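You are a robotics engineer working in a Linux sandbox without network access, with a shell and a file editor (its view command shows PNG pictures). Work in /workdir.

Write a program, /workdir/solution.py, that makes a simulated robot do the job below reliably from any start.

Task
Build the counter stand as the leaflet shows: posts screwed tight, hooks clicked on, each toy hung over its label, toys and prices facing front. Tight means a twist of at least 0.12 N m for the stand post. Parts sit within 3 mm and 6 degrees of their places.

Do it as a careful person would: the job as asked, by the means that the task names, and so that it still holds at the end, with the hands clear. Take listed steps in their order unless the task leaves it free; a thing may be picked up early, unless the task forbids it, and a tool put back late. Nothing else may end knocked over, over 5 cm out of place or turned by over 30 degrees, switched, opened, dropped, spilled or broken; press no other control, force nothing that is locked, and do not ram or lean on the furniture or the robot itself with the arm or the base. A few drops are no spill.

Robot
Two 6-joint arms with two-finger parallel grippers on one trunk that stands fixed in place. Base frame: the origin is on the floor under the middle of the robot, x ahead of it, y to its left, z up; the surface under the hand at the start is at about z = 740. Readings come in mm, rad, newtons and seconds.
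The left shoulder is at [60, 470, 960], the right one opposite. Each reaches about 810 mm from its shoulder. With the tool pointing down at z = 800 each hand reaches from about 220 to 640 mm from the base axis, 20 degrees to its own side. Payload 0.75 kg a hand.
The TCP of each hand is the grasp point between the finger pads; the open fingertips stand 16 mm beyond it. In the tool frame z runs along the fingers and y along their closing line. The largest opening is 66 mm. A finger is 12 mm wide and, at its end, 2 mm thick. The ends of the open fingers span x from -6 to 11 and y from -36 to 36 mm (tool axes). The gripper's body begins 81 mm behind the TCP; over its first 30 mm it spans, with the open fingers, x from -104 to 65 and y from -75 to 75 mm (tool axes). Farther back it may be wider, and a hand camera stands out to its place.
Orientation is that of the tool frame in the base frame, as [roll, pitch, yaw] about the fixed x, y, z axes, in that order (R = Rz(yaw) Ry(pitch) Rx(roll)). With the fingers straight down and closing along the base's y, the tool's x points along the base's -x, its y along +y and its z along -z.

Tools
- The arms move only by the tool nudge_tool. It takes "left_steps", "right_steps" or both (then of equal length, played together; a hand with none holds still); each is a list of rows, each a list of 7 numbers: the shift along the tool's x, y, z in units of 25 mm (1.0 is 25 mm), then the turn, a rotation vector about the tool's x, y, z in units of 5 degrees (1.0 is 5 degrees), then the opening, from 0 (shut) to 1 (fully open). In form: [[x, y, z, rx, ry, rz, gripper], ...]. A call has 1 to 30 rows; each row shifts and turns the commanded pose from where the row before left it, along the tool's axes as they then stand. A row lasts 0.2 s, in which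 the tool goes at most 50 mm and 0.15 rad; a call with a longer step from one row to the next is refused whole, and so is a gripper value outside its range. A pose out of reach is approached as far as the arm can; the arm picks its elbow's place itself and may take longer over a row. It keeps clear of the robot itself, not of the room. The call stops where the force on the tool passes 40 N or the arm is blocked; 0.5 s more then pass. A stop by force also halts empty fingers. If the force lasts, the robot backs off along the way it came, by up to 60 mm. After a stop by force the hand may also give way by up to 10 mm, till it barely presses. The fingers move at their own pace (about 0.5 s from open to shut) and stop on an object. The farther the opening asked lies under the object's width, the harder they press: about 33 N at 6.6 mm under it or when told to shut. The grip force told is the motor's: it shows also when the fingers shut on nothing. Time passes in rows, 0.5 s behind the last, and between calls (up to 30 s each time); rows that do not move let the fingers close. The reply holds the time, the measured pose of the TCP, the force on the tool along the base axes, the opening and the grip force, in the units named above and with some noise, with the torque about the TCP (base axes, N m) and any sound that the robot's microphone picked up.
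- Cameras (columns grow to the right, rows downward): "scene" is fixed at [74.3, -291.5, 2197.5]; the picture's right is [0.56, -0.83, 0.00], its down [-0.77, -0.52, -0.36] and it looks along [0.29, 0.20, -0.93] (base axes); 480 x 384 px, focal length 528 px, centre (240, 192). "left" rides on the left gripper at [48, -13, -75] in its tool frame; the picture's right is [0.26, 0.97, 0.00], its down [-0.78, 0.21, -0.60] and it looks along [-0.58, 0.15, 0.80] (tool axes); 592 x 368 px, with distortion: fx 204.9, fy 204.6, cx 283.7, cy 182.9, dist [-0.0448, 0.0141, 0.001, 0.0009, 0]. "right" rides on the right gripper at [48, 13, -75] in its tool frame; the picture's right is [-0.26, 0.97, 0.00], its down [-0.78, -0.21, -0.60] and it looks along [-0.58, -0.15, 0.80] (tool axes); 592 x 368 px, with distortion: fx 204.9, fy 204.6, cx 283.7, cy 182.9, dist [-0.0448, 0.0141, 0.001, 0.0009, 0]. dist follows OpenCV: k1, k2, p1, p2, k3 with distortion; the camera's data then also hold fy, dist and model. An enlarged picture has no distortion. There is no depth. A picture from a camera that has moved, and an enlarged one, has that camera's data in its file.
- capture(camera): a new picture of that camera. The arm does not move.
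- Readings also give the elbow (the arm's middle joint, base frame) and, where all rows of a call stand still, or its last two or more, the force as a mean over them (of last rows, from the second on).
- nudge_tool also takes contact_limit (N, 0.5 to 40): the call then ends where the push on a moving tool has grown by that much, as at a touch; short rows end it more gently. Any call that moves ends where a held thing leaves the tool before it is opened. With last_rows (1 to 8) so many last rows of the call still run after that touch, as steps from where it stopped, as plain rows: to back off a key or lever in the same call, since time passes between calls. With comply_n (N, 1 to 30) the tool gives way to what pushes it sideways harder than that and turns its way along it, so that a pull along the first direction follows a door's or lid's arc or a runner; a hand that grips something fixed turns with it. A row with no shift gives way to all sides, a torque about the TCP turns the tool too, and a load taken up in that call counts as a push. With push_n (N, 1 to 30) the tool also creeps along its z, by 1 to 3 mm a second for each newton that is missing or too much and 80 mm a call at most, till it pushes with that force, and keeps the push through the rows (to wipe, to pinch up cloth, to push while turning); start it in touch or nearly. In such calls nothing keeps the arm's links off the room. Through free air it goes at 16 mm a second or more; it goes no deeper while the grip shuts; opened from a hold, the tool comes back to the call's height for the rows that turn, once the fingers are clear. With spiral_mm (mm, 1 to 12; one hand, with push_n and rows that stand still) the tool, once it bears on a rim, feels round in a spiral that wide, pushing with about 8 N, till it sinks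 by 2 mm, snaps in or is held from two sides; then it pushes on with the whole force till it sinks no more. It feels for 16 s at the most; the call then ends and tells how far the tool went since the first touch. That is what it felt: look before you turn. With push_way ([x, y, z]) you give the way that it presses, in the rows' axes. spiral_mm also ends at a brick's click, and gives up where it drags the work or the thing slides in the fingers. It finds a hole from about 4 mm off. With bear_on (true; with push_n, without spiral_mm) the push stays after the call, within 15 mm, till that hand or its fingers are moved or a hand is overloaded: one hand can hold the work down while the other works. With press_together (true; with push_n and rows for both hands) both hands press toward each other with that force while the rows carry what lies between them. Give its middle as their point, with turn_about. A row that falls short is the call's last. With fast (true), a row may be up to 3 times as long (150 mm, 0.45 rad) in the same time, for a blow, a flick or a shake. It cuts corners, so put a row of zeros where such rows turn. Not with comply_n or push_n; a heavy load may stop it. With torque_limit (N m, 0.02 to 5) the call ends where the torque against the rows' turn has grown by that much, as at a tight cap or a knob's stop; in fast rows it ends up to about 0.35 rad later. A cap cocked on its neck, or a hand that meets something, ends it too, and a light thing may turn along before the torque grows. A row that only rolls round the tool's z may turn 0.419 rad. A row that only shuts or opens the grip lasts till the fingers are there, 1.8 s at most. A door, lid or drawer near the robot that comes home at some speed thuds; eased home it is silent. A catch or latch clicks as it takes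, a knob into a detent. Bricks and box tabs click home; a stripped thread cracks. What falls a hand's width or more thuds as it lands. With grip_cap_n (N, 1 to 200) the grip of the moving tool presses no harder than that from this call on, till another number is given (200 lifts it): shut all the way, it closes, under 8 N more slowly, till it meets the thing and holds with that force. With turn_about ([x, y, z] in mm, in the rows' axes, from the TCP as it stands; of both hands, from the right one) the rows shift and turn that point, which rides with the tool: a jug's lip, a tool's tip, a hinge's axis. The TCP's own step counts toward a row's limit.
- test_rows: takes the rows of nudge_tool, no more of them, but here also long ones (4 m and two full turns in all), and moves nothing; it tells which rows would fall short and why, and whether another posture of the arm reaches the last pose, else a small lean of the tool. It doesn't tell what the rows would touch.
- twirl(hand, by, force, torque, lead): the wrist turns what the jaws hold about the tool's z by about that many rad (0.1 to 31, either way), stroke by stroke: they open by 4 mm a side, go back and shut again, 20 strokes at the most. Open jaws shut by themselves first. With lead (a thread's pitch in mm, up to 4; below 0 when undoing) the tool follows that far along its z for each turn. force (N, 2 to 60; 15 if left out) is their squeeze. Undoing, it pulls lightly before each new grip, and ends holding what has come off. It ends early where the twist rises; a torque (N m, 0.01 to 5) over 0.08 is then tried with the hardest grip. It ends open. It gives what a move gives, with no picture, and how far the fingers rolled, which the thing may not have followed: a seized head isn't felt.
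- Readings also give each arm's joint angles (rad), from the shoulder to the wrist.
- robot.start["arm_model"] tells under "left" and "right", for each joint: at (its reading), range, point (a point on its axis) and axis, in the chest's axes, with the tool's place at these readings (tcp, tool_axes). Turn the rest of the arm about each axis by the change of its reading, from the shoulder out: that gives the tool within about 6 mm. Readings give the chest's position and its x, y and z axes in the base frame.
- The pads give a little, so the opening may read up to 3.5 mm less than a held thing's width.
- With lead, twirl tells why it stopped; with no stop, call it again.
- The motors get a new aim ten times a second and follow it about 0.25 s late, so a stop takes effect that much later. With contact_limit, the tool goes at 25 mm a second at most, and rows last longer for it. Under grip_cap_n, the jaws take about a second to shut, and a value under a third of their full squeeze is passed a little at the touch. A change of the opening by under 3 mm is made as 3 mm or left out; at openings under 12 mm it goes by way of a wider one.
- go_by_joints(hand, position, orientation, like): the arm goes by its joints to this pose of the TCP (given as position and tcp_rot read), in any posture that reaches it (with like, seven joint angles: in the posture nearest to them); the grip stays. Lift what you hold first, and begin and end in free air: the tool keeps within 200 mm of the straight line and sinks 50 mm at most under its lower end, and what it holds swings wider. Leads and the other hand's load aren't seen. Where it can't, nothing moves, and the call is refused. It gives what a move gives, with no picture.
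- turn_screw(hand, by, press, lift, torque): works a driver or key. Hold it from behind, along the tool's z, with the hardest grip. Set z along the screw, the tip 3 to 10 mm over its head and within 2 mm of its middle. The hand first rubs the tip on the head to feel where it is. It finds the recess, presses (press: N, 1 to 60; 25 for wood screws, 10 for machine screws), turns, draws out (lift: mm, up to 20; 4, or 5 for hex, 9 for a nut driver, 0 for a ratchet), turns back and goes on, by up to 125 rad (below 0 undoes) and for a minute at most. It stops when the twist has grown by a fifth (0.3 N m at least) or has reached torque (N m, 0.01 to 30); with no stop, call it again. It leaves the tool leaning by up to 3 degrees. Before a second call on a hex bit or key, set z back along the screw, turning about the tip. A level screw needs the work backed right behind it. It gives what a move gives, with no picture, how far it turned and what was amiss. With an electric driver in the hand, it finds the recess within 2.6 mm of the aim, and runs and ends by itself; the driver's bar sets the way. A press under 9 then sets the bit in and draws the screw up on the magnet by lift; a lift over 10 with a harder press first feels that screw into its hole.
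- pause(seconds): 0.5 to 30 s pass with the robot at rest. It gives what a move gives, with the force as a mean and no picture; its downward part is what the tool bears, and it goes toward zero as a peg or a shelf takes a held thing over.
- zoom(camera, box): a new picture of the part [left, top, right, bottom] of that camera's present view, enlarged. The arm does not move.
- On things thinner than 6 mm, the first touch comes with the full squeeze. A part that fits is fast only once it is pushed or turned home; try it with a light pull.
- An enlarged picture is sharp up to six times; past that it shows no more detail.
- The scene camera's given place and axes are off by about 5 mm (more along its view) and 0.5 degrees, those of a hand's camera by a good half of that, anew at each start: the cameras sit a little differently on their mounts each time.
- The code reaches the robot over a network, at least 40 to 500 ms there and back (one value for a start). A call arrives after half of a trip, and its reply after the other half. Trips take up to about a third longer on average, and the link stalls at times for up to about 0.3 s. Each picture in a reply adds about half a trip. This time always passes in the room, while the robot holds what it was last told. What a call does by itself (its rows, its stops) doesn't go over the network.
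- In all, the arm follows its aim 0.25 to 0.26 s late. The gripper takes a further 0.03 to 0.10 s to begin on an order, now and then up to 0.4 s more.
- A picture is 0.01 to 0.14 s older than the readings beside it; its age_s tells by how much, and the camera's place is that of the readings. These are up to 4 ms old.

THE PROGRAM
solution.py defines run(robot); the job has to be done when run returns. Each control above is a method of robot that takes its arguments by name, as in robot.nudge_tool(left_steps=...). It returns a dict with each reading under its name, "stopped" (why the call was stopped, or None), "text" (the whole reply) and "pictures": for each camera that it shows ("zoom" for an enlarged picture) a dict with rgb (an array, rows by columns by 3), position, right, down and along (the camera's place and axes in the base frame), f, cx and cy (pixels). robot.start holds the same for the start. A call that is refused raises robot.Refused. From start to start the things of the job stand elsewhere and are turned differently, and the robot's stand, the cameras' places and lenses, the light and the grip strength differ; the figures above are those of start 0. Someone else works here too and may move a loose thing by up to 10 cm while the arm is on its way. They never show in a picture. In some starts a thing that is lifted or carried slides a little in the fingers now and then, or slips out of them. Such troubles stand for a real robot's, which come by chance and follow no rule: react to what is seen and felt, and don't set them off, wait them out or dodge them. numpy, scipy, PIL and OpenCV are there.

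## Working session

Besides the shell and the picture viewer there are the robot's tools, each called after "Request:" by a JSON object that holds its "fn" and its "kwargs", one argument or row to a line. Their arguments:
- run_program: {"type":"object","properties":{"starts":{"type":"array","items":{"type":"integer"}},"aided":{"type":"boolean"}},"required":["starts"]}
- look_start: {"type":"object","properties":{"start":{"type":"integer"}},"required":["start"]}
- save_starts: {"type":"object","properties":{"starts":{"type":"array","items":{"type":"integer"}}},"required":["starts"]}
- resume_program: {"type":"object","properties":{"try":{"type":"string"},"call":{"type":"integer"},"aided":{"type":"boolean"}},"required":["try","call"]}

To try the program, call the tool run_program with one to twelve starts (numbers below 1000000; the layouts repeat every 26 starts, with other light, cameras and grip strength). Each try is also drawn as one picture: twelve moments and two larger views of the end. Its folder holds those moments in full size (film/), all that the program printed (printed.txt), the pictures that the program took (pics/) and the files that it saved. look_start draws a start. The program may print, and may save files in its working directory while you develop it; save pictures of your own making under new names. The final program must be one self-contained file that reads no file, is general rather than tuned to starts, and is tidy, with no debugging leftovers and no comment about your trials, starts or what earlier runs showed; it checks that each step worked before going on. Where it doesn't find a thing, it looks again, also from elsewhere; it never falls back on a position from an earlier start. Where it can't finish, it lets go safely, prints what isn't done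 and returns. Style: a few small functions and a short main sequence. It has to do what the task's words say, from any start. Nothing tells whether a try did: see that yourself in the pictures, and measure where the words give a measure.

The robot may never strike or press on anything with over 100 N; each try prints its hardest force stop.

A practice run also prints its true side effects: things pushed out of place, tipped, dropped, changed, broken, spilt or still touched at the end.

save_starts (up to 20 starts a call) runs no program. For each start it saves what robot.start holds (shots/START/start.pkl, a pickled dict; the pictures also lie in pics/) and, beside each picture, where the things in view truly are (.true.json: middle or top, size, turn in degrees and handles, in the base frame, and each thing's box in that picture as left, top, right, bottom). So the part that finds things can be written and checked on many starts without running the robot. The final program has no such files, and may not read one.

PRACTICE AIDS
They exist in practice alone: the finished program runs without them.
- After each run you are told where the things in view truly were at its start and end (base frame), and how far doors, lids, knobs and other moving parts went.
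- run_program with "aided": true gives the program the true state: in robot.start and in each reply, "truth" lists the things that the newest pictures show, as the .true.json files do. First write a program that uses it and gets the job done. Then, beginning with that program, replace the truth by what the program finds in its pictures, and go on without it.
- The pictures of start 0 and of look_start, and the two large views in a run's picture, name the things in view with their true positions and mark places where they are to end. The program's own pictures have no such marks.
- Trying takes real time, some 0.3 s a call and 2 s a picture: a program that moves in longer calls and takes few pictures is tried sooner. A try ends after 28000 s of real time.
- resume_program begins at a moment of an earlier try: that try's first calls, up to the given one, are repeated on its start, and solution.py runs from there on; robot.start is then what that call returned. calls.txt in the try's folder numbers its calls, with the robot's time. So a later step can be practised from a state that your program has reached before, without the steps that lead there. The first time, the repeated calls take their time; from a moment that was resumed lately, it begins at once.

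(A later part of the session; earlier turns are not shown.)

Request:
{"fn": "run_program", "kwargs": {
  "starts": [53,54,55,56,59,61,66,70,72,76]
}}

```text
start 53: the program ran to its end; ended at 1604 s after 820 calls; force stops 0; side effects: ps toy3 on the floor; picture: runs/039_start53/film.png
truly, at the start (base frame, mm): stand base middle [542.0, 37.0, 752.0], turned -80.0 degrees; hook bar middle [412.0, 102.0, 765.0], turned -91.0 degrees; yellow toy card middle [520.0, 385.0, 755.0], turned -119.0 degrees; blue toy card middle [464.0, 498.0, 758.0], turned 43.0 degrees; green toy card middle [575.0, 271.0, 751.0], turned -83.0 degrees; pink toy card middle [326.0, 353.0, 751.0], turned 88.0 degrees; price ticket holder middle [627.0, -431.0, 753.0], turned -99.0 degrees; price ticket holder middle [507.0, -310.0, 753.0], turned 109.0 degrees; price ticket holder middle [432.0, -378.0, 753.0], turned 175.0 degrees; price ticket holder middle [414.0, -224.0, 753.0], turned -153.0 degrees; header sign middle [355.0, -18.0, 770.0], turned -90.0 degrees; stand post middle [686.0, 418.0, 864.0], turned -84.0 degrees; stand post middle [694.0, 342.0, 864.0], turned -84.0 degrees; display hook middle [606.0, -216.0, 782.0], turned -90.0 degrees; display hook middle [606.0, -262.0, 782.0], turned -90.0 degrees; display hook middle [606.0, -308.0, 782.0], turned -90.0 degrees
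truly, at the end (base frame, mm): stand base middle [562.0, 25.0, 752.0], turned -78.0 degrees; hook bar middle [602.0, 34.0, 917.0], turned -78.0 degrees; yellow toy card middle [520.0, 385.0, 755.0], turned -119.0 degrees; blue toy card middle [464.0, 498.0, 758.0], turned 43.0 degrees; green toy card middle [264.0, 865.0, 11.0], turned 45.0 degrees; pink toy card middle [326.0, 353.0, 751.0], turned 88.0 degrees; price ticket holder middle [627.0, -431.0, 753.0], turned -99.0 degrees; price ticket holder middle [507.0, -310.0, 753.0], turned 109.0 degrees; price ticket holder middle [432.0, -378.0, 753.0], turned 175.0 degrees; price ticket holder middle [414.0, -224.0, 753.0], turned -153.0 degrees; header sign middle [355.0, -18.0, 770.0], turned -90.0 degrees; stand post middle [640.0, -134.0, 862.0], turned 76.0 degrees; stand post middle [567.0, 202.0, 862.0], turned -76.0 degrees; display hook middle [606.0, -216.0, 782.0], turned -90.0 degrees; display hook middle [606.0, -262.0, 782.0], turned -90.0 degrees; display hook middle [606.0, -308.0, 782.0], turned -90.0 degrees
Mishap: the right hand is held up
Mishap: the right hand is held up
Mishap: the right hand is held up
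Mishap: the bar does not show in the fingers
Mishap: the bar is not where it was
Mishap: no hand gets at the bar
Mishap: no hand gets at the bar
Mishap: no hand gets at the bar
Mishap: the toy card is nowhere to be seen
Mishap: the right hand is held up
Mishap: the right hand is held up
Mishap: no hand gets at the bar
Mishap: no hand gets at the base
Mishap: no hand gets at the base
Not done: bar, hook, hook, hook, hook, toy card, toy card, toy card, toy card, price holder, price holder, price holder, price holder, header

start 54: the program ran to its end; ended at 1495 s after 771 calls; force stops 0; side effects: none; picture: runs/039_start54/film.png
truly, at the start (base frame, mm): stand base middle [506.0, 27.0, 752.0], turned -100.0 degrees; hook bar middle [647.0, -58.0, 765.0], turned 90.0 degrees; yellow toy card middle [500.0, 290.0, 751.0], turned 120.0 degrees; blue toy card middle [706.0, 357.0, 751.0], turned -124.0 degrees; green toy card middle [668.0, 438.0, 751.0], turned -154.0 degrees; pink toy card middle [292.0, 450.0, 751.0], turned 145.0 degrees; price ticket holder middle [553.0, -407.0, 753.0], turned 2.0 degrees; price ticket holder middle [339.0, -171.0, 753.0], turned -11.0 degrees; price ticket holder middle [409.0, -341.0, 753.0], turned -115.0 degrees; price ticket holder middle [465.0, -315.0, 753.0], turned 90.0 degrees; header sign middle [335.0, 98.0, 770.0], turned 78.0 degrees; stand post middle [536.0, 447.0, 864.0], turned -106.0 degrees; stand post middle [515.0, 374.0, 864.0], turned -106.0 degrees; display hook middle [536.0, -226.0, 769.0], turned -89.0 degrees; display hook middle [556.0, -262.0, 782.0], turned -90.0 degrees; display hook middle [556.0, -308.0, 782.0], turned -90.0 degrees
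truly, at the end (base frame, mm): stand base middle [477.0, 27.0, 752.0], turned -101.0 degrees; hook bar middle [516.0, 19.0, 917.0], turned -101.0 degrees; yellow toy card middle [493.0, 294.0, 751.0], turned 102.0 degrees; blue toy card middle [706.0, 357.0, 751.0], turned -124.0 degrees; green toy card middle [668.0, 438.0, 751.0], turned -154.0 degrees; pink toy card middle [292.0, 450.0, 751.0], turned 145.0 degrees; price ticket holder middle [553.0, -407.0, 753.0], turned 2.0 degrees; price ticket holder middle [339.0, -171.0, 753.0], turned -11.0 degrees; price ticket holder middle [409.0, -341.0, 753.0], turned -115.0 degrees; price ticket holder middle [465.0, -315.0, 753.0], turned 90.0 degrees; header sign middle [335.0, 98.0, 770.0], turned 78.0 degrees; stand post middle [484.0, -150.0, 862.0], turned -90.0 degrees; stand post middle [552.0, 188.0, 862.0], turned -136.0 degrees; display hook middle [536.0, -226.0, 769.0], turned -89.0 degrees; display hook middle [556.0, -262.0, 782.0], turned -90.0 degrees; display hook middle [556.0, -308.0, 782.0], turned -90.0 degrees
Mishap: the left hand is held up
Mishap: the base is not where it was
Mishap: the base is not where it was
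Mishap: the bar does not show in the fingers
Mishap: no hand gets at the bar
Mishap: no hand gets at the bar
Mishap: no hand gets at the bar
Mishap: no hand gets at the bar
Mishap: the toy card is not where it was
Not done: bar, hook, hook, hook, hook, toy card, toy card, toy card, toy card, price holder, price holder, price holder, price holder, header

start 55: the program ran to its end; ended at 139 s after 63 calls; force stops 0; side effects: none; picture: runs/039_start55/film.png
truly, at the start (base frame, mm): stand base middle [465.0, 136.0, 752.0], turned -91.0 degrees; hook bar middle [359.0, 88.0, 765.0], turned -90.0 degrees; yellow toy card middle [256.0, 591.0, 751.0], turned 138.0 degrees; blue toy card middle [416.0, 537.0, 751.0], turned 5.0 degrees; green toy card middle [716.0, 150.0, 751.0], turned 2.0 degrees; pink toy card middle [681.0, 249.0, 752.0], turned 34.0 degrees; price ticket holder middle [335.0, -316.0, 753.0], turned -76.0 degrees; price ticket holder middle [458.0, -401.0, 753.0], turned -1.0 degrees; price ticket holder middle [277.0, -339.0, 753.0], turned 132.0 degrees; price ticket holder middle [492.0, -108.0, 753.0], turned -97.0 degrees; header sign middle [302.0, -56.0, 770.0], turned 93.0 degrees; stand post middle [570.0, 479.0, 864.0], turned -101.0 degrees; stand post middle [555.0, 405.0, 864.0], turned -101.0 degrees; display hook middle [502.0, -177.0, 782.0], turned -90.0 degrees; display hook middle [503.0, -223.0, 782.0], turned -90.0 degrees; display hook middle [503.0, -269.0, 782.0], turned -90.0 degrees
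truly, at the end (base frame, mm): stand base middle [465.0, 136.0, 752.0], turned -91.0 degrees; hook bar middle [359.0, 88.0, 765.0], turned -90.0 degrees; yellow toy card middle [256.0, 591.0, 751.0], turned 138.0 degrees; blue toy card middle [416.0, 537.0, 751.0], turned 5.0 degrees; green toy card middle [716.0, 150.0, 751.0], turned 2.0 degrees; pink toy card middle [681.0, 249.0, 752.0], turned 34.0 degrees; price ticket holder middle [335.0, -316.0, 753.0], turned -76.0 degrees; price ticket holder middle [458.0, -401.0, 753.0], turned -1.0 degrees; price ticket holder middle [277.0, -339.0, 753.0], turned 132.0 degrees; price ticket holder middle [492.0, -108.0, 753.0], turned -97.0 degrees; header sign middle [302.0, -56.0, 770.0], turned 93.0 degrees; stand post middle [570.0, 479.0, 864.0], turned -101.0 degrees; stand post middle [555.0, 405.0, 864.0], turned -101.0 degrees; display hook middle [502.0, -177.0, 782.0], turned -90.0 degrees; display hook middle [503.0, -223.0, 782.0], turned -90.0 degrees; display hook middle [503.0, -269.0, 782.0], turned -90.0 degrees
Mishap: the right arm is not where it was sent
Mishap: the right arm is not where it was sent
Mishap: no clear way for the right arm
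Mishap: no clear way for the right arm
Not done: post, post, bar, hook, hook, hook, hook, toy card, toy card, toy card, toy card, price holder, price holder, price holder, price holder, header

start 56: the program ran to its end; ended at 1615 s after 861 calls; force stops 1, the hardest at 40 N; side effects: none; picture: runs/039_start56/film.png
truly, at the start (base frame, mm): stand base middle [490.0, -8.0, 752.0], turned -100.0 degrees; hook bar middle [326.0, -54.0, 765.0], turned -90.0 degrees; yellow toy card middle [559.0, 501.0, 751.0], turned 169.0 degrees; blue toy card middle [445.0, 487.0, 751.0], turned 174.0 degrees; green toy card middle [700.0, 289.0, 751.0], turned -99.0 degrees; pink toy card middle [309.0, 528.0, 751.0], turned 42.0 degrees; price ticket holder middle [224.0, 23.0, 753.0], turned 97.0 degrees; price ticket holder middle [315.0, -485.0, 753.0], turned -156.0 degrees; price ticket holder middle [347.0, -405.0, 753.0], turned 25.0 degrees; price ticket holder middle [285.0, -290.0, 753.0], turned -158.0 degrees; header sign middle [276.0, -28.0, 770.0], turned -89.0 degrees; stand post middle [498.0, 325.0, 864.0], turned -73.0 degrees; stand post middle [520.0, 252.0, 864.0], turned -73.0 degrees; display hook middle [497.0, -318.0, 782.0], turned -76.0 degrees; display hook middle [508.0, -362.0, 782.0], turned -76.0 degrees; display hook middle [520.0, -407.0, 782.0], turned -76.0 degrees
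truly, at the end (base frame, mm): stand base middle [491.0, -6.0, 752.0], turned -104.0 degrees; hook bar middle [530.0, -16.0, 917.0], turned -104.0 degrees; yellow toy card middle [559.0, 501.0, 751.0], turned 169.0 degrees; blue toy card middle [445.0, 487.0, 751.0], turned 174.0 degrees; green toy card middle [700.0, 289.0, 751.0], turned -99.0 degrees; pink toy card middle [309.0, 528.0, 751.0], turned 42.0 degrees; price ticket holder middle [224.0, 23.0, 753.0], turned 97.0 degrees; price ticket holder middle [315.0, -485.0, 753.0], turned -156.0 degrees; price ticket holder middle [347.0, -405.0, 753.0], turned 25.0 degrees; price ticket holder middle [285.0, -290.0, 753.0], turned -158.0 degrees; header sign middle [276.0, -28.0, 770.0], turned -89.0 degrees; stand post middle [491.0, -183.0, 862.0], turned -147.0 degrees; stand post middle [573.0, 151.0, 862.0], turned -104.0 degrees; display hook middle [497.0, -318.0, 782.0], turned -76.0 degrees; display hook middle [508.0, -362.0, 782.0], turned -76.0 degrees; display hook middle [520.0, -407.0, 782.0], turned -76.0 degrees
Mishap: the left hand is held up
Mishap: stopped in row 6 (left hand): the held thing left the tool; the commanded pose is now the measured one
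Mishap: the fingers missed the bar
Mishap: the fingers missed the bar
Mishap: the bar is not where it was
Mishap: the right arm fell short
Mishap: the fingers missed the bar
Not done: bar, hook, hook, hook, hook, toy card, toy card, toy card, toy card, price holder, price holder, price holder, price holder, header

start 59: the program ran to its end; ended at 1550 s after 767 calls; force stops 0; side effects: none; picture: runs/039_start59/film.png
truly, at the start (base frame, mm): stand base middle [475.0, 60.0, 752.0], turned -90.0 degrees; hook bar middle [371.0, -46.0, 765.0], turned 88.0 degrees; yellow toy card middle [687.0, 131.0, 751.0], turned -165.0 degrees; blue toy card middle [642.0, 87.0, 752.0], turned 106.0 degrees; green toy card middle [454.0, 361.0, 751.0], turned 93.0 degrees; pink toy card middle [664.0, 363.0, 751.0], turned 135.0 degrees; price ticket holder middle [332.0, -284.0, 753.0], turned -108.0 degrees; price ticket holder middle [423.0, -469.0, 753.0], turned -61.0 degrees; price ticket holder middle [592.0, -273.0, 753.0], turned 85.0 degrees; price ticket holder middle [376.0, -323.0, 753.0], turned 92.0 degrees; header sign middle [265.0, 25.0, 770.0], turned -86.0 degrees; stand post middle [535.0, 413.0, 864.0], turned -90.0 degrees; stand post middle [535.0, 337.0, 864.0], turned -90.0 degrees; display hook middle [469.0, -243.0, 782.0], turned -76.0 degrees; display hook middle [480.0, -288.0, 782.0], turned -76.0 degrees; display hook middle [491.0, -333.0, 782.0], turned -76.0 degrees
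truly, at the end (base frame, mm): stand base middle [478.0, 60.0, 752.0], turned -89.0 degrees; hook bar middle [518.0, 61.0, 917.0], turned -90.0 degrees; yellow toy card middle [687.0, 131.0, 751.0], turned -165.0 degrees; blue toy card middle [642.0, 87.0, 752.0], turned 106.0 degrees; green toy card middle [454.0, 361.0, 751.0], turned 93.0 degrees; pink toy card middle [664.0, 363.0, 751.0], turned 135.0 degrees; price ticket holder middle [332.0, -284.0, 753.0], turned -108.0 degrees; price ticket holder middle [423.0, -469.0, 753.0], turned -61.0 degrees; price ticket holder middle [592.0, -273.0, 753.0], turned 85.0 degrees; price ticket holder middle [376.0, -323.0, 753.0], turned 92.0 degrees; header sign middle [265.0, 25.0, 770.0], turned -86.0 degrees; stand post middle [522.0, -111.0, 862.0], turned 150.0 degrees; stand post middle [519.0, 233.0, 862.0], turned 160.0 degrees; display hook middle [469.0, -243.0, 782.0], turned -76.0 degrees; display hook middle [480.0, -288.0, 782.0], turned -76.0 degrees; display hook middle [491.0, -333.0, 782.0], turned -76.0 degrees
Mishap: the bar jams
Mishap: the left hand is held up
Mishap: the bar does not show in the fingers
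Mishap: no hand gets at the bar
Mishap: no hand gets at the bar
Mishap: the left hand is held up
Mishap: no hand gets at the bar
Mishap: no hand gets at the bar
Not done: bar, hook, hook, hook, hook, toy card, toy card, toy card, toy card, price holder, price holder, price holder, price holder, header

start 61: the program ran to its end; ended at 1511 s after 778 calls; force stops 2, the hardest at 40 N; side effects: none; picture: runs/039_start61/film.png
truly, at the start (base frame, mm): stand base middle [522.0, 50.0, 752.0], turned -89.0 degrees; hook bar middle [410.0, 50.0, 765.0], turned -90.0 degrees; yellow toy card middle [355.0, 254.0, 754.0], turned -63.0 degrees; blue toy card middle [582.0, 369.0, 751.0], turned 117.0 degrees; green toy card middle [279.0, 280.0, 758.0], turned 103.0 degrees; pink toy card middle [369.0, 559.0, 751.0], turned -16.0 degrees; price ticket holder middle [652.0, -329.0, 753.0], turned 177.0 degrees; price ticket holder middle [308.0, -421.0, 753.0], turned -13.0 degrees; price ticket holder middle [475.0, -440.0, 753.0], turned 22.0 degrees; price ticket holder middle [383.0, -329.0, 753.0], turned -68.0 degrees; header sign middle [325.0, -44.0, 770.0], turned -97.0 degrees; stand post middle [697.0, 342.0, 864.0], turned -67.0 degrees; stand post middle [727.0, 272.0, 864.0], turned -67.0 degrees; display hook middle [519.0, -207.0, 782.0], turned -77.0 degrees; display hook middle [530.0, -251.0, 782.0], turned -77.0 degrees; display hook middle [540.0, -296.0, 782.0], turned -77.0 degrees
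truly, at the end (base frame, mm): stand base middle [530.0, 50.0, 752.0], turned -90.0 degrees; hook bar middle [569.0, 50.0, 917.0], turned -90.0 degrees; yellow toy card middle [356.0, 254.0, 754.0], turned -63.0 degrees; blue toy card middle [582.0, 369.0, 751.0], turned 117.0 degrees; green toy card middle [279.0, 280.0, 758.0], turned 103.0 degrees; pink toy card middle [369.0, 559.0, 751.0], turned -16.0 degrees; price ticket holder middle [652.0, -329.0, 753.0], turned 177.0 degrees; price ticket holder middle [308.0, -421.0, 753.0], turned -13.0 degrees; price ticket holder middle [475.0, -440.0, 753.0], turned 22.0 degrees; price ticket holder middle [383.0, -329.0, 753.0], turned -68.0 degrees; header sign middle [325.0, -44.0, 770.0], turned -97.0 degrees; stand post middle [572.0, -122.0, 862.0], turned 167.0 degrees; stand post middle [571.0, 222.0, 862.0], turned -66.0 degrees; display hook middle [519.0, -207.0, 782.0], turned -77.0 degrees; display hook middle [530.0, -251.0, 782.0], turned -77.0 degrees; display hook middle [540.0, -296.0, 782.0], turned -77.0 degrees
Mishap: the right hand is held up
Mishap: the bar does not show in the fingers
Mishap: the bar is not where it was
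Mishap: the bar is not where it was
Mishap: no hand gets at the bar
Mishap: no hand gets at the bar
Mishap: no hand gets at the bar
Mishap: no hand gets at the bar
Mishap: the left hand is held up
Mishap: the left hand is held up
Mishap: the right hand is held up
Mishap: the right hand is held up
Not done: bar, hook, hook, hook, hook, toy card, toy card, toy card, toy card, price holder, price holder, price holder, price holder, header

start 66: the program ran to its end; ended at 2780 s after 1513 calls; force stops 1, the hardest at 45 N; side effects: none; picture: runs/039_start66/film.png
truly, at the start (base frame, mm): stand base middle [498.0, 40.0, 752.0], turned -86.0 degrees; hook bar middle [347.0, 41.0, 765.0], turned 84.0 degrees; yellow toy card middle [601.0, 518.0, 751.0], turned 113.0 degrees; blue toy card middle [424.0, 554.0, 751.0], turned 161.0 degrees; green toy card middle [261.0, 461.0, 755.0], turned -165.0 degrees; pink toy card middle [349.0, 543.0, 766.0], turned 127.0 degrees; price ticket holder middle [355.0, -407.0, 753.0], turned 81.0 degrees; price ticket holder middle [437.0, -246.0, 753.0], turned -16.0 degrees; price ticket holder middle [452.0, -328.0, 753.0], turned -111.0 degrees; price ticket holder middle [392.0, -380.0, 753.0], turned 88.0 degrees; header sign middle [256.0, 104.0, 770.0], turned -94.0 degrees; stand post middle [454.0, 369.0, 864.0], turned -79.0 degrees; stand post middle [468.0, 294.0, 864.0], turned -79.0 degrees; display hook middle [535.0, -242.0, 782.0], turned -90.0 degrees; display hook middle [535.0, -288.0, 782.0], turned -90.0 degrees; display hook middle [535.0, -334.0, 782.0], turned -90.0 degrees
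truly, at the end (base frame, mm): stand base middle [498.0, 39.0, 752.0], turned -87.0 degrees; hook bar middle [538.0, 41.0, 917.0], turned -87.0 degrees; yellow toy card middle [479.0, 166.0, 853.0], turned -87.0 degrees; blue toy card middle [483.0, 80.0, 853.0], turned -87.0 degrees; green toy card middle [488.0, -3.0, 853.0], turned -87.0 degrees; pink toy card middle [491.0, -89.0, 853.0], turned -87.0 degrees; price ticket holder middle [448.0, -5.0, 940.0], turned -88.0 degrees; price ticket holder middle [444.0, 78.0, 940.0], turned -87.0 degrees; price ticket holder middle [453.0, -91.0, 940.0], turned -87.0 degrees; price ticket holder middle [439.0, 164.0, 940.0], turned -86.0 degrees; header sign middle [540.0, 41.0, 977.0], turned -87.0 degrees; stand post middle [548.0, -131.0, 862.0], turned -68.0 degrees; stand post middle [531.0, 213.0, 862.0], turned -107.0 degrees; display hook middle [483.0, 166.0, 918.0], turned -87.0 degrees; display hook middle [487.0, 81.0, 918.0], turned -87.0 degrees; display hook middle [491.0, -3.0, 918.0], turned -88.0 degrees
Mishap: no grip gets the toy card to its seat
Mishap: stopped in row 24 (left hand): the force on the tool passed its limit at 45 N (the readings are from after the stop); the commanded pose is now the measured one
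Mishap: the toy card is not where it was
The stand is built.

start 70: the program ran to its end; ended at 2981 s after 1321 calls; force stops 0; side effects: none; picture: runs/039_start70/film.png
truly, at the start (base frame, mm): stand base middle [467.0, -68.0, 752.0], turned -92.0 degrees; hook bar middle [362.0, -100.0, 765.0], turned -89.0 degrees; yellow toy card middle [639.0, 280.0, 751.0], turned 165.0 degrees; blue toy card middle [286.0, 266.0, 757.0], turned 156.0 degrees; green toy card middle [632.0, 70.0, 751.0], turned 96.0 degrees; pink toy card middle [430.0, 312.0, 751.0], turned -138.0 degrees; price ticket holder middle [355.0, -343.0, 753.0], turned 50.0 degrees; price ticket holder middle [405.0, -422.0, 753.0], turned -83.0 degrees; price ticket holder middle [633.0, -166.0, 753.0], turned 49.0 degrees; price ticket holder middle [252.0, -369.0, 753.0], turned -119.0 degrees; header sign middle [263.0, -77.0, 770.0], turned 97.0 degrees; stand post middle [535.0, 313.0, 864.0], turned -90.0 degrees; stand post middle [535.0, 237.0, 864.0], turned -90.0 degrees; display hook middle [558.0, -326.0, 782.0], turned -95.0 degrees; display hook middle [555.0, -372.0, 782.0], turned -95.0 degrees; display hook middle [551.0, -418.0, 782.0], turned -95.0 degrees
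truly, at the end (base frame, mm): stand base middle [471.0, -70.0, 752.0], turned -93.0 degrees; hook bar middle [511.0, -72.0, 917.0], turned -93.0 degrees; yellow toy card middle [464.0, 58.0, 853.0], turned -93.0 degrees; blue toy card middle [460.0, -26.0, 853.0], turned -94.0 degrees; green toy card middle [456.0, -111.0, 853.0], turned -93.0 degrees; pink toy card middle [454.0, -197.0, 853.0], turned -93.0 degrees; price ticket holder middle [422.0, -24.0, 940.0], turned -93.0 degrees; price ticket holder middle [417.0, -110.0, 940.0], turned -93.0 degrees; price ticket holder middle [413.0, -195.0, 940.0], turned -93.0 degrees; price ticket holder middle [426.0, 60.0, 940.0], turned -93.0 degrees; header sign middle [513.0, -71.0, 977.0], turned 87.0 degrees; stand post middle [504.0, -244.0, 862.0], turned 147.0 degrees; stand post middle [521.0, 100.0, 862.0], turned -114.0 degrees; display hook middle [469.0, 58.0, 918.0], turned -93.0 degrees; display hook middle [464.0, -27.0, 918.0], turned -93.0 degrees; display hook middle [460.0, -112.0, 918.0], turned -93.0 degrees
Mishap: no grip gets the toy card to its seat
Mishap: the toy card does not sit in its seat
Mishap: no hand gets at the toy card
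Mishap: no hand gets at the toy card
Mishap: no hand gets at the toy card
Mishap: no hand gets at the toy card
Mishap: no hand gets at the toy card
Mishap: no hand gets at the toy card
Mishap: no hand gets at the toy card
Not done: toy card

start 72: the program ran to its end; ended at 2364 s after 1173 calls; force stops 3, the hardest at 40 N; side effects: none; picture: runs/039_start72/film.png
truly, at the start (base frame, mm): stand base middle [564.0, 37.0, 752.0], turned -89.0 degrees; hook bar middle [429.0, 98.0, 765.0], turned -97.0 degrees; yellow toy card middle [380.0, 555.0, 751.0], turned -67.0 degrees; blue toy card middle [318.0, 330.0, 755.0], turned -25.0 degrees; green toy card middle [581.0, 505.0, 751.0], turned -165.0 degrees; pink toy card middle [566.0, 320.0, 751.0], turned -85.0 degrees; price ticket holder middle [386.0, -396.0, 753.0], turned -51.0 degrees; price ticket holder middle [414.0, -307.0, 753.0], turned -72.0 degrees; price ticket holder middle [556.0, -429.0, 753.0], turned 155.0 degrees; price ticket holder middle [332.0, -364.0, 753.0], turned 92.0 degrees; header sign middle [308.0, -52.0, 770.0], turned 82.0 degrees; stand post middle [708.0, 299.0, 864.0], turned -105.0 degrees; stand post middle [688.0, 226.0, 864.0], turned -105.0 degrees; display hook middle [581.0, -203.0, 782.0], turned -102.0 degrees; display hook middle [571.0, -248.0, 782.0], turned -102.0 degrees; display hook middle [561.0, -293.0, 782.0], turned -102.0 degrees
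truly, at the end (base frame, mm): stand base middle [516.0, 35.0, 752.0], turned -81.0 degrees; hook bar middle [555.0, 42.0, 917.0], turned -81.0 degrees; yellow toy card middle [380.0, 555.0, 751.0], turned -67.0 degrees; blue toy card middle [318.0, 330.0, 755.0], turned -25.0 degrees; green toy card middle [581.0, 505.0, 751.0], turned -165.0 degrees; pink toy card middle [566.0, 320.0, 751.0], turned -85.0 degrees; price ticket holder middle [386.0, -396.0, 753.0], turned -51.0 degrees; price ticket holder middle [414.0, -307.0, 753.0], turned -72.0 degrees; price ticket holder middle [556.0, -429.0, 753.0], turned 155.0 degrees; price ticket holder middle [332.0, -364.0, 753.0], turned 92.0 degrees; header sign middle [308.0, -52.0, 770.0], turned 82.0 degrees; stand post middle [586.0, -127.0, 862.0], turned 138.0 degrees; stand post middle [529.0, 212.0, 862.0], turned -80.0 degrees; display hook middle [581.0, -203.0, 782.0], turned -102.0 degrees; display hook middle [571.0, -248.0, 782.0], turned -102.0 degrees; display hook middle [561.0, -293.0, 782.0], turned -102.0 degrees
Mishap: the right hand is held up
Mishap: the right hand is held up
Mishap: the bar does not show in the fingers
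Mishap: no hand gets at the bar
Mishap: no hand gets at the bar
Mishap: no hand gets at the bar
Mishap: no hand gets at the bar
Mishap: no hand gets at the bar
Mishap: no hand gets at the bar
Mishap: no hand gets at the bar
Mishap: the left hand is held up
Mishap: the left hand is held up
Mishap: no hand gets at the bar
Mishap: no hand gets at the bar
Mishap: no hand gets at the bar
Mishap: no hand gets at the bar
Mishap: no hand gets at the bar
Mishap: no hand gets at the bar
Mishap: no hand gets at the bar
Mishap: no hand gets at the bar
Mishap: no hand gets at the bar
Mishap: no hand gets at the bar
Mishap: no hand gets at the bar
Mishap: no hand gets at the bar
Mishap: the right arm fell short
Mishap: no hand gets at the bar
Mishap: no hand gets at the bar
Mishap: the right hand is held up
Mishap: the right hand is held up
Not done: bar, hook, hook, hook, hook, toy card, toy card, toy card, toy card, price holder, price holder, price holder, price holder, header

start 76: the program ran to its end; ended at 2964 s after 1491 calls; force stops 0; side effects: none; picture: runs/039_start76/film.png
truly, at the start (base frame, mm): stand base middle [460.0, 103.0, 752.0], turned -89.0 degrees; hook bar middle [349.0, 123.0, 765.0], turned -88.0 degrees; yellow toy card middle [689.0, 194.0, 751.0], turned -61.0 degrees; blue toy card middle [425.0, 634.0, 751.0], turned -65.0 degrees; green toy card middle [463.0, 458.0, 751.0], turned -114.0 degrees; pink toy card middle [265.0, 454.0, 755.0], turned 148.0 degrees; price ticket holder middle [266.0, -364.0, 753.0], turned 100.0 degrees; price ticket holder middle [406.0, -275.0, 753.0], turned -155.0 degrees; price ticket holder middle [391.0, -134.0, 753.0], turned 151.0 degrees; price ticket holder middle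 [405.0, -420.0, 753.0], turned 160.0 degrees; header sign middle [297.0, 18.0, 770.0], turned 90.0 degrees; stand post middle [583.0, 492.0, 864.0], turned -91.0 degrees; stand post middle [581.0, 416.0, 864.0], turned -91.0 degrees; display hook middle [553.0, -156.0, 782.0], turned -86.0 degrees; display hook middle [557.0, -202.0, 782.0], turned -86.0 degrees; display hook middle [560.0, -248.0, 782.0], turned -86.0 degrees
truly, at the end (base frame, mm): stand base middle [461.0, 103.0, 752.0], turned -89.0 degrees; hook bar middle [501.0, 104.0, 917.0], turned -89.0 degrees; yellow toy card middle [445.0, 230.0, 853.0], turned -88.0 degrees; blue toy card middle [448.0, 146.0, 852.0], turned -89.0 degrees; green toy card middle [449.0, 61.0, 853.0], turned -88.0 degrees; pink toy card middle [452.0, -24.0, 853.0], turned -89.0 degrees; price ticket holder middle [412.0, -26.0, 940.0], turned -89.0 degrees; price ticket holder middle [409.0, 144.0, 940.0], turned -89.0 degrees; price ticket holder middle [407.0, 230.0, 940.0], turned -89.0 degrees; price ticket holder middle [410.0, 60.0, 940.0], turned -89.0 degrees; header sign middle [503.0, 104.0, 977.0], turned 91.0 degrees; stand post middle [507.0, -68.0, 862.0], turned -170.0 degrees; stand post middle [499.0, 276.0, 862.0], turned 153.0 degrees; display hook middle [449.0, 231.0, 917.0], turned -89.0 degrees; display hook middle [451.0, 146.0, 917.0], turned -89.0 degrees; display hook middle [455.0, -24.0, 917.0], turned -89.0 degrees
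Mishap: the bar jams
Mishap: the hook does not click on
Mishap: the hook does not sit in its seat
Mishap: the toy card is not where it was
Mishap: the toy card is not where it was
The stand is built.
```

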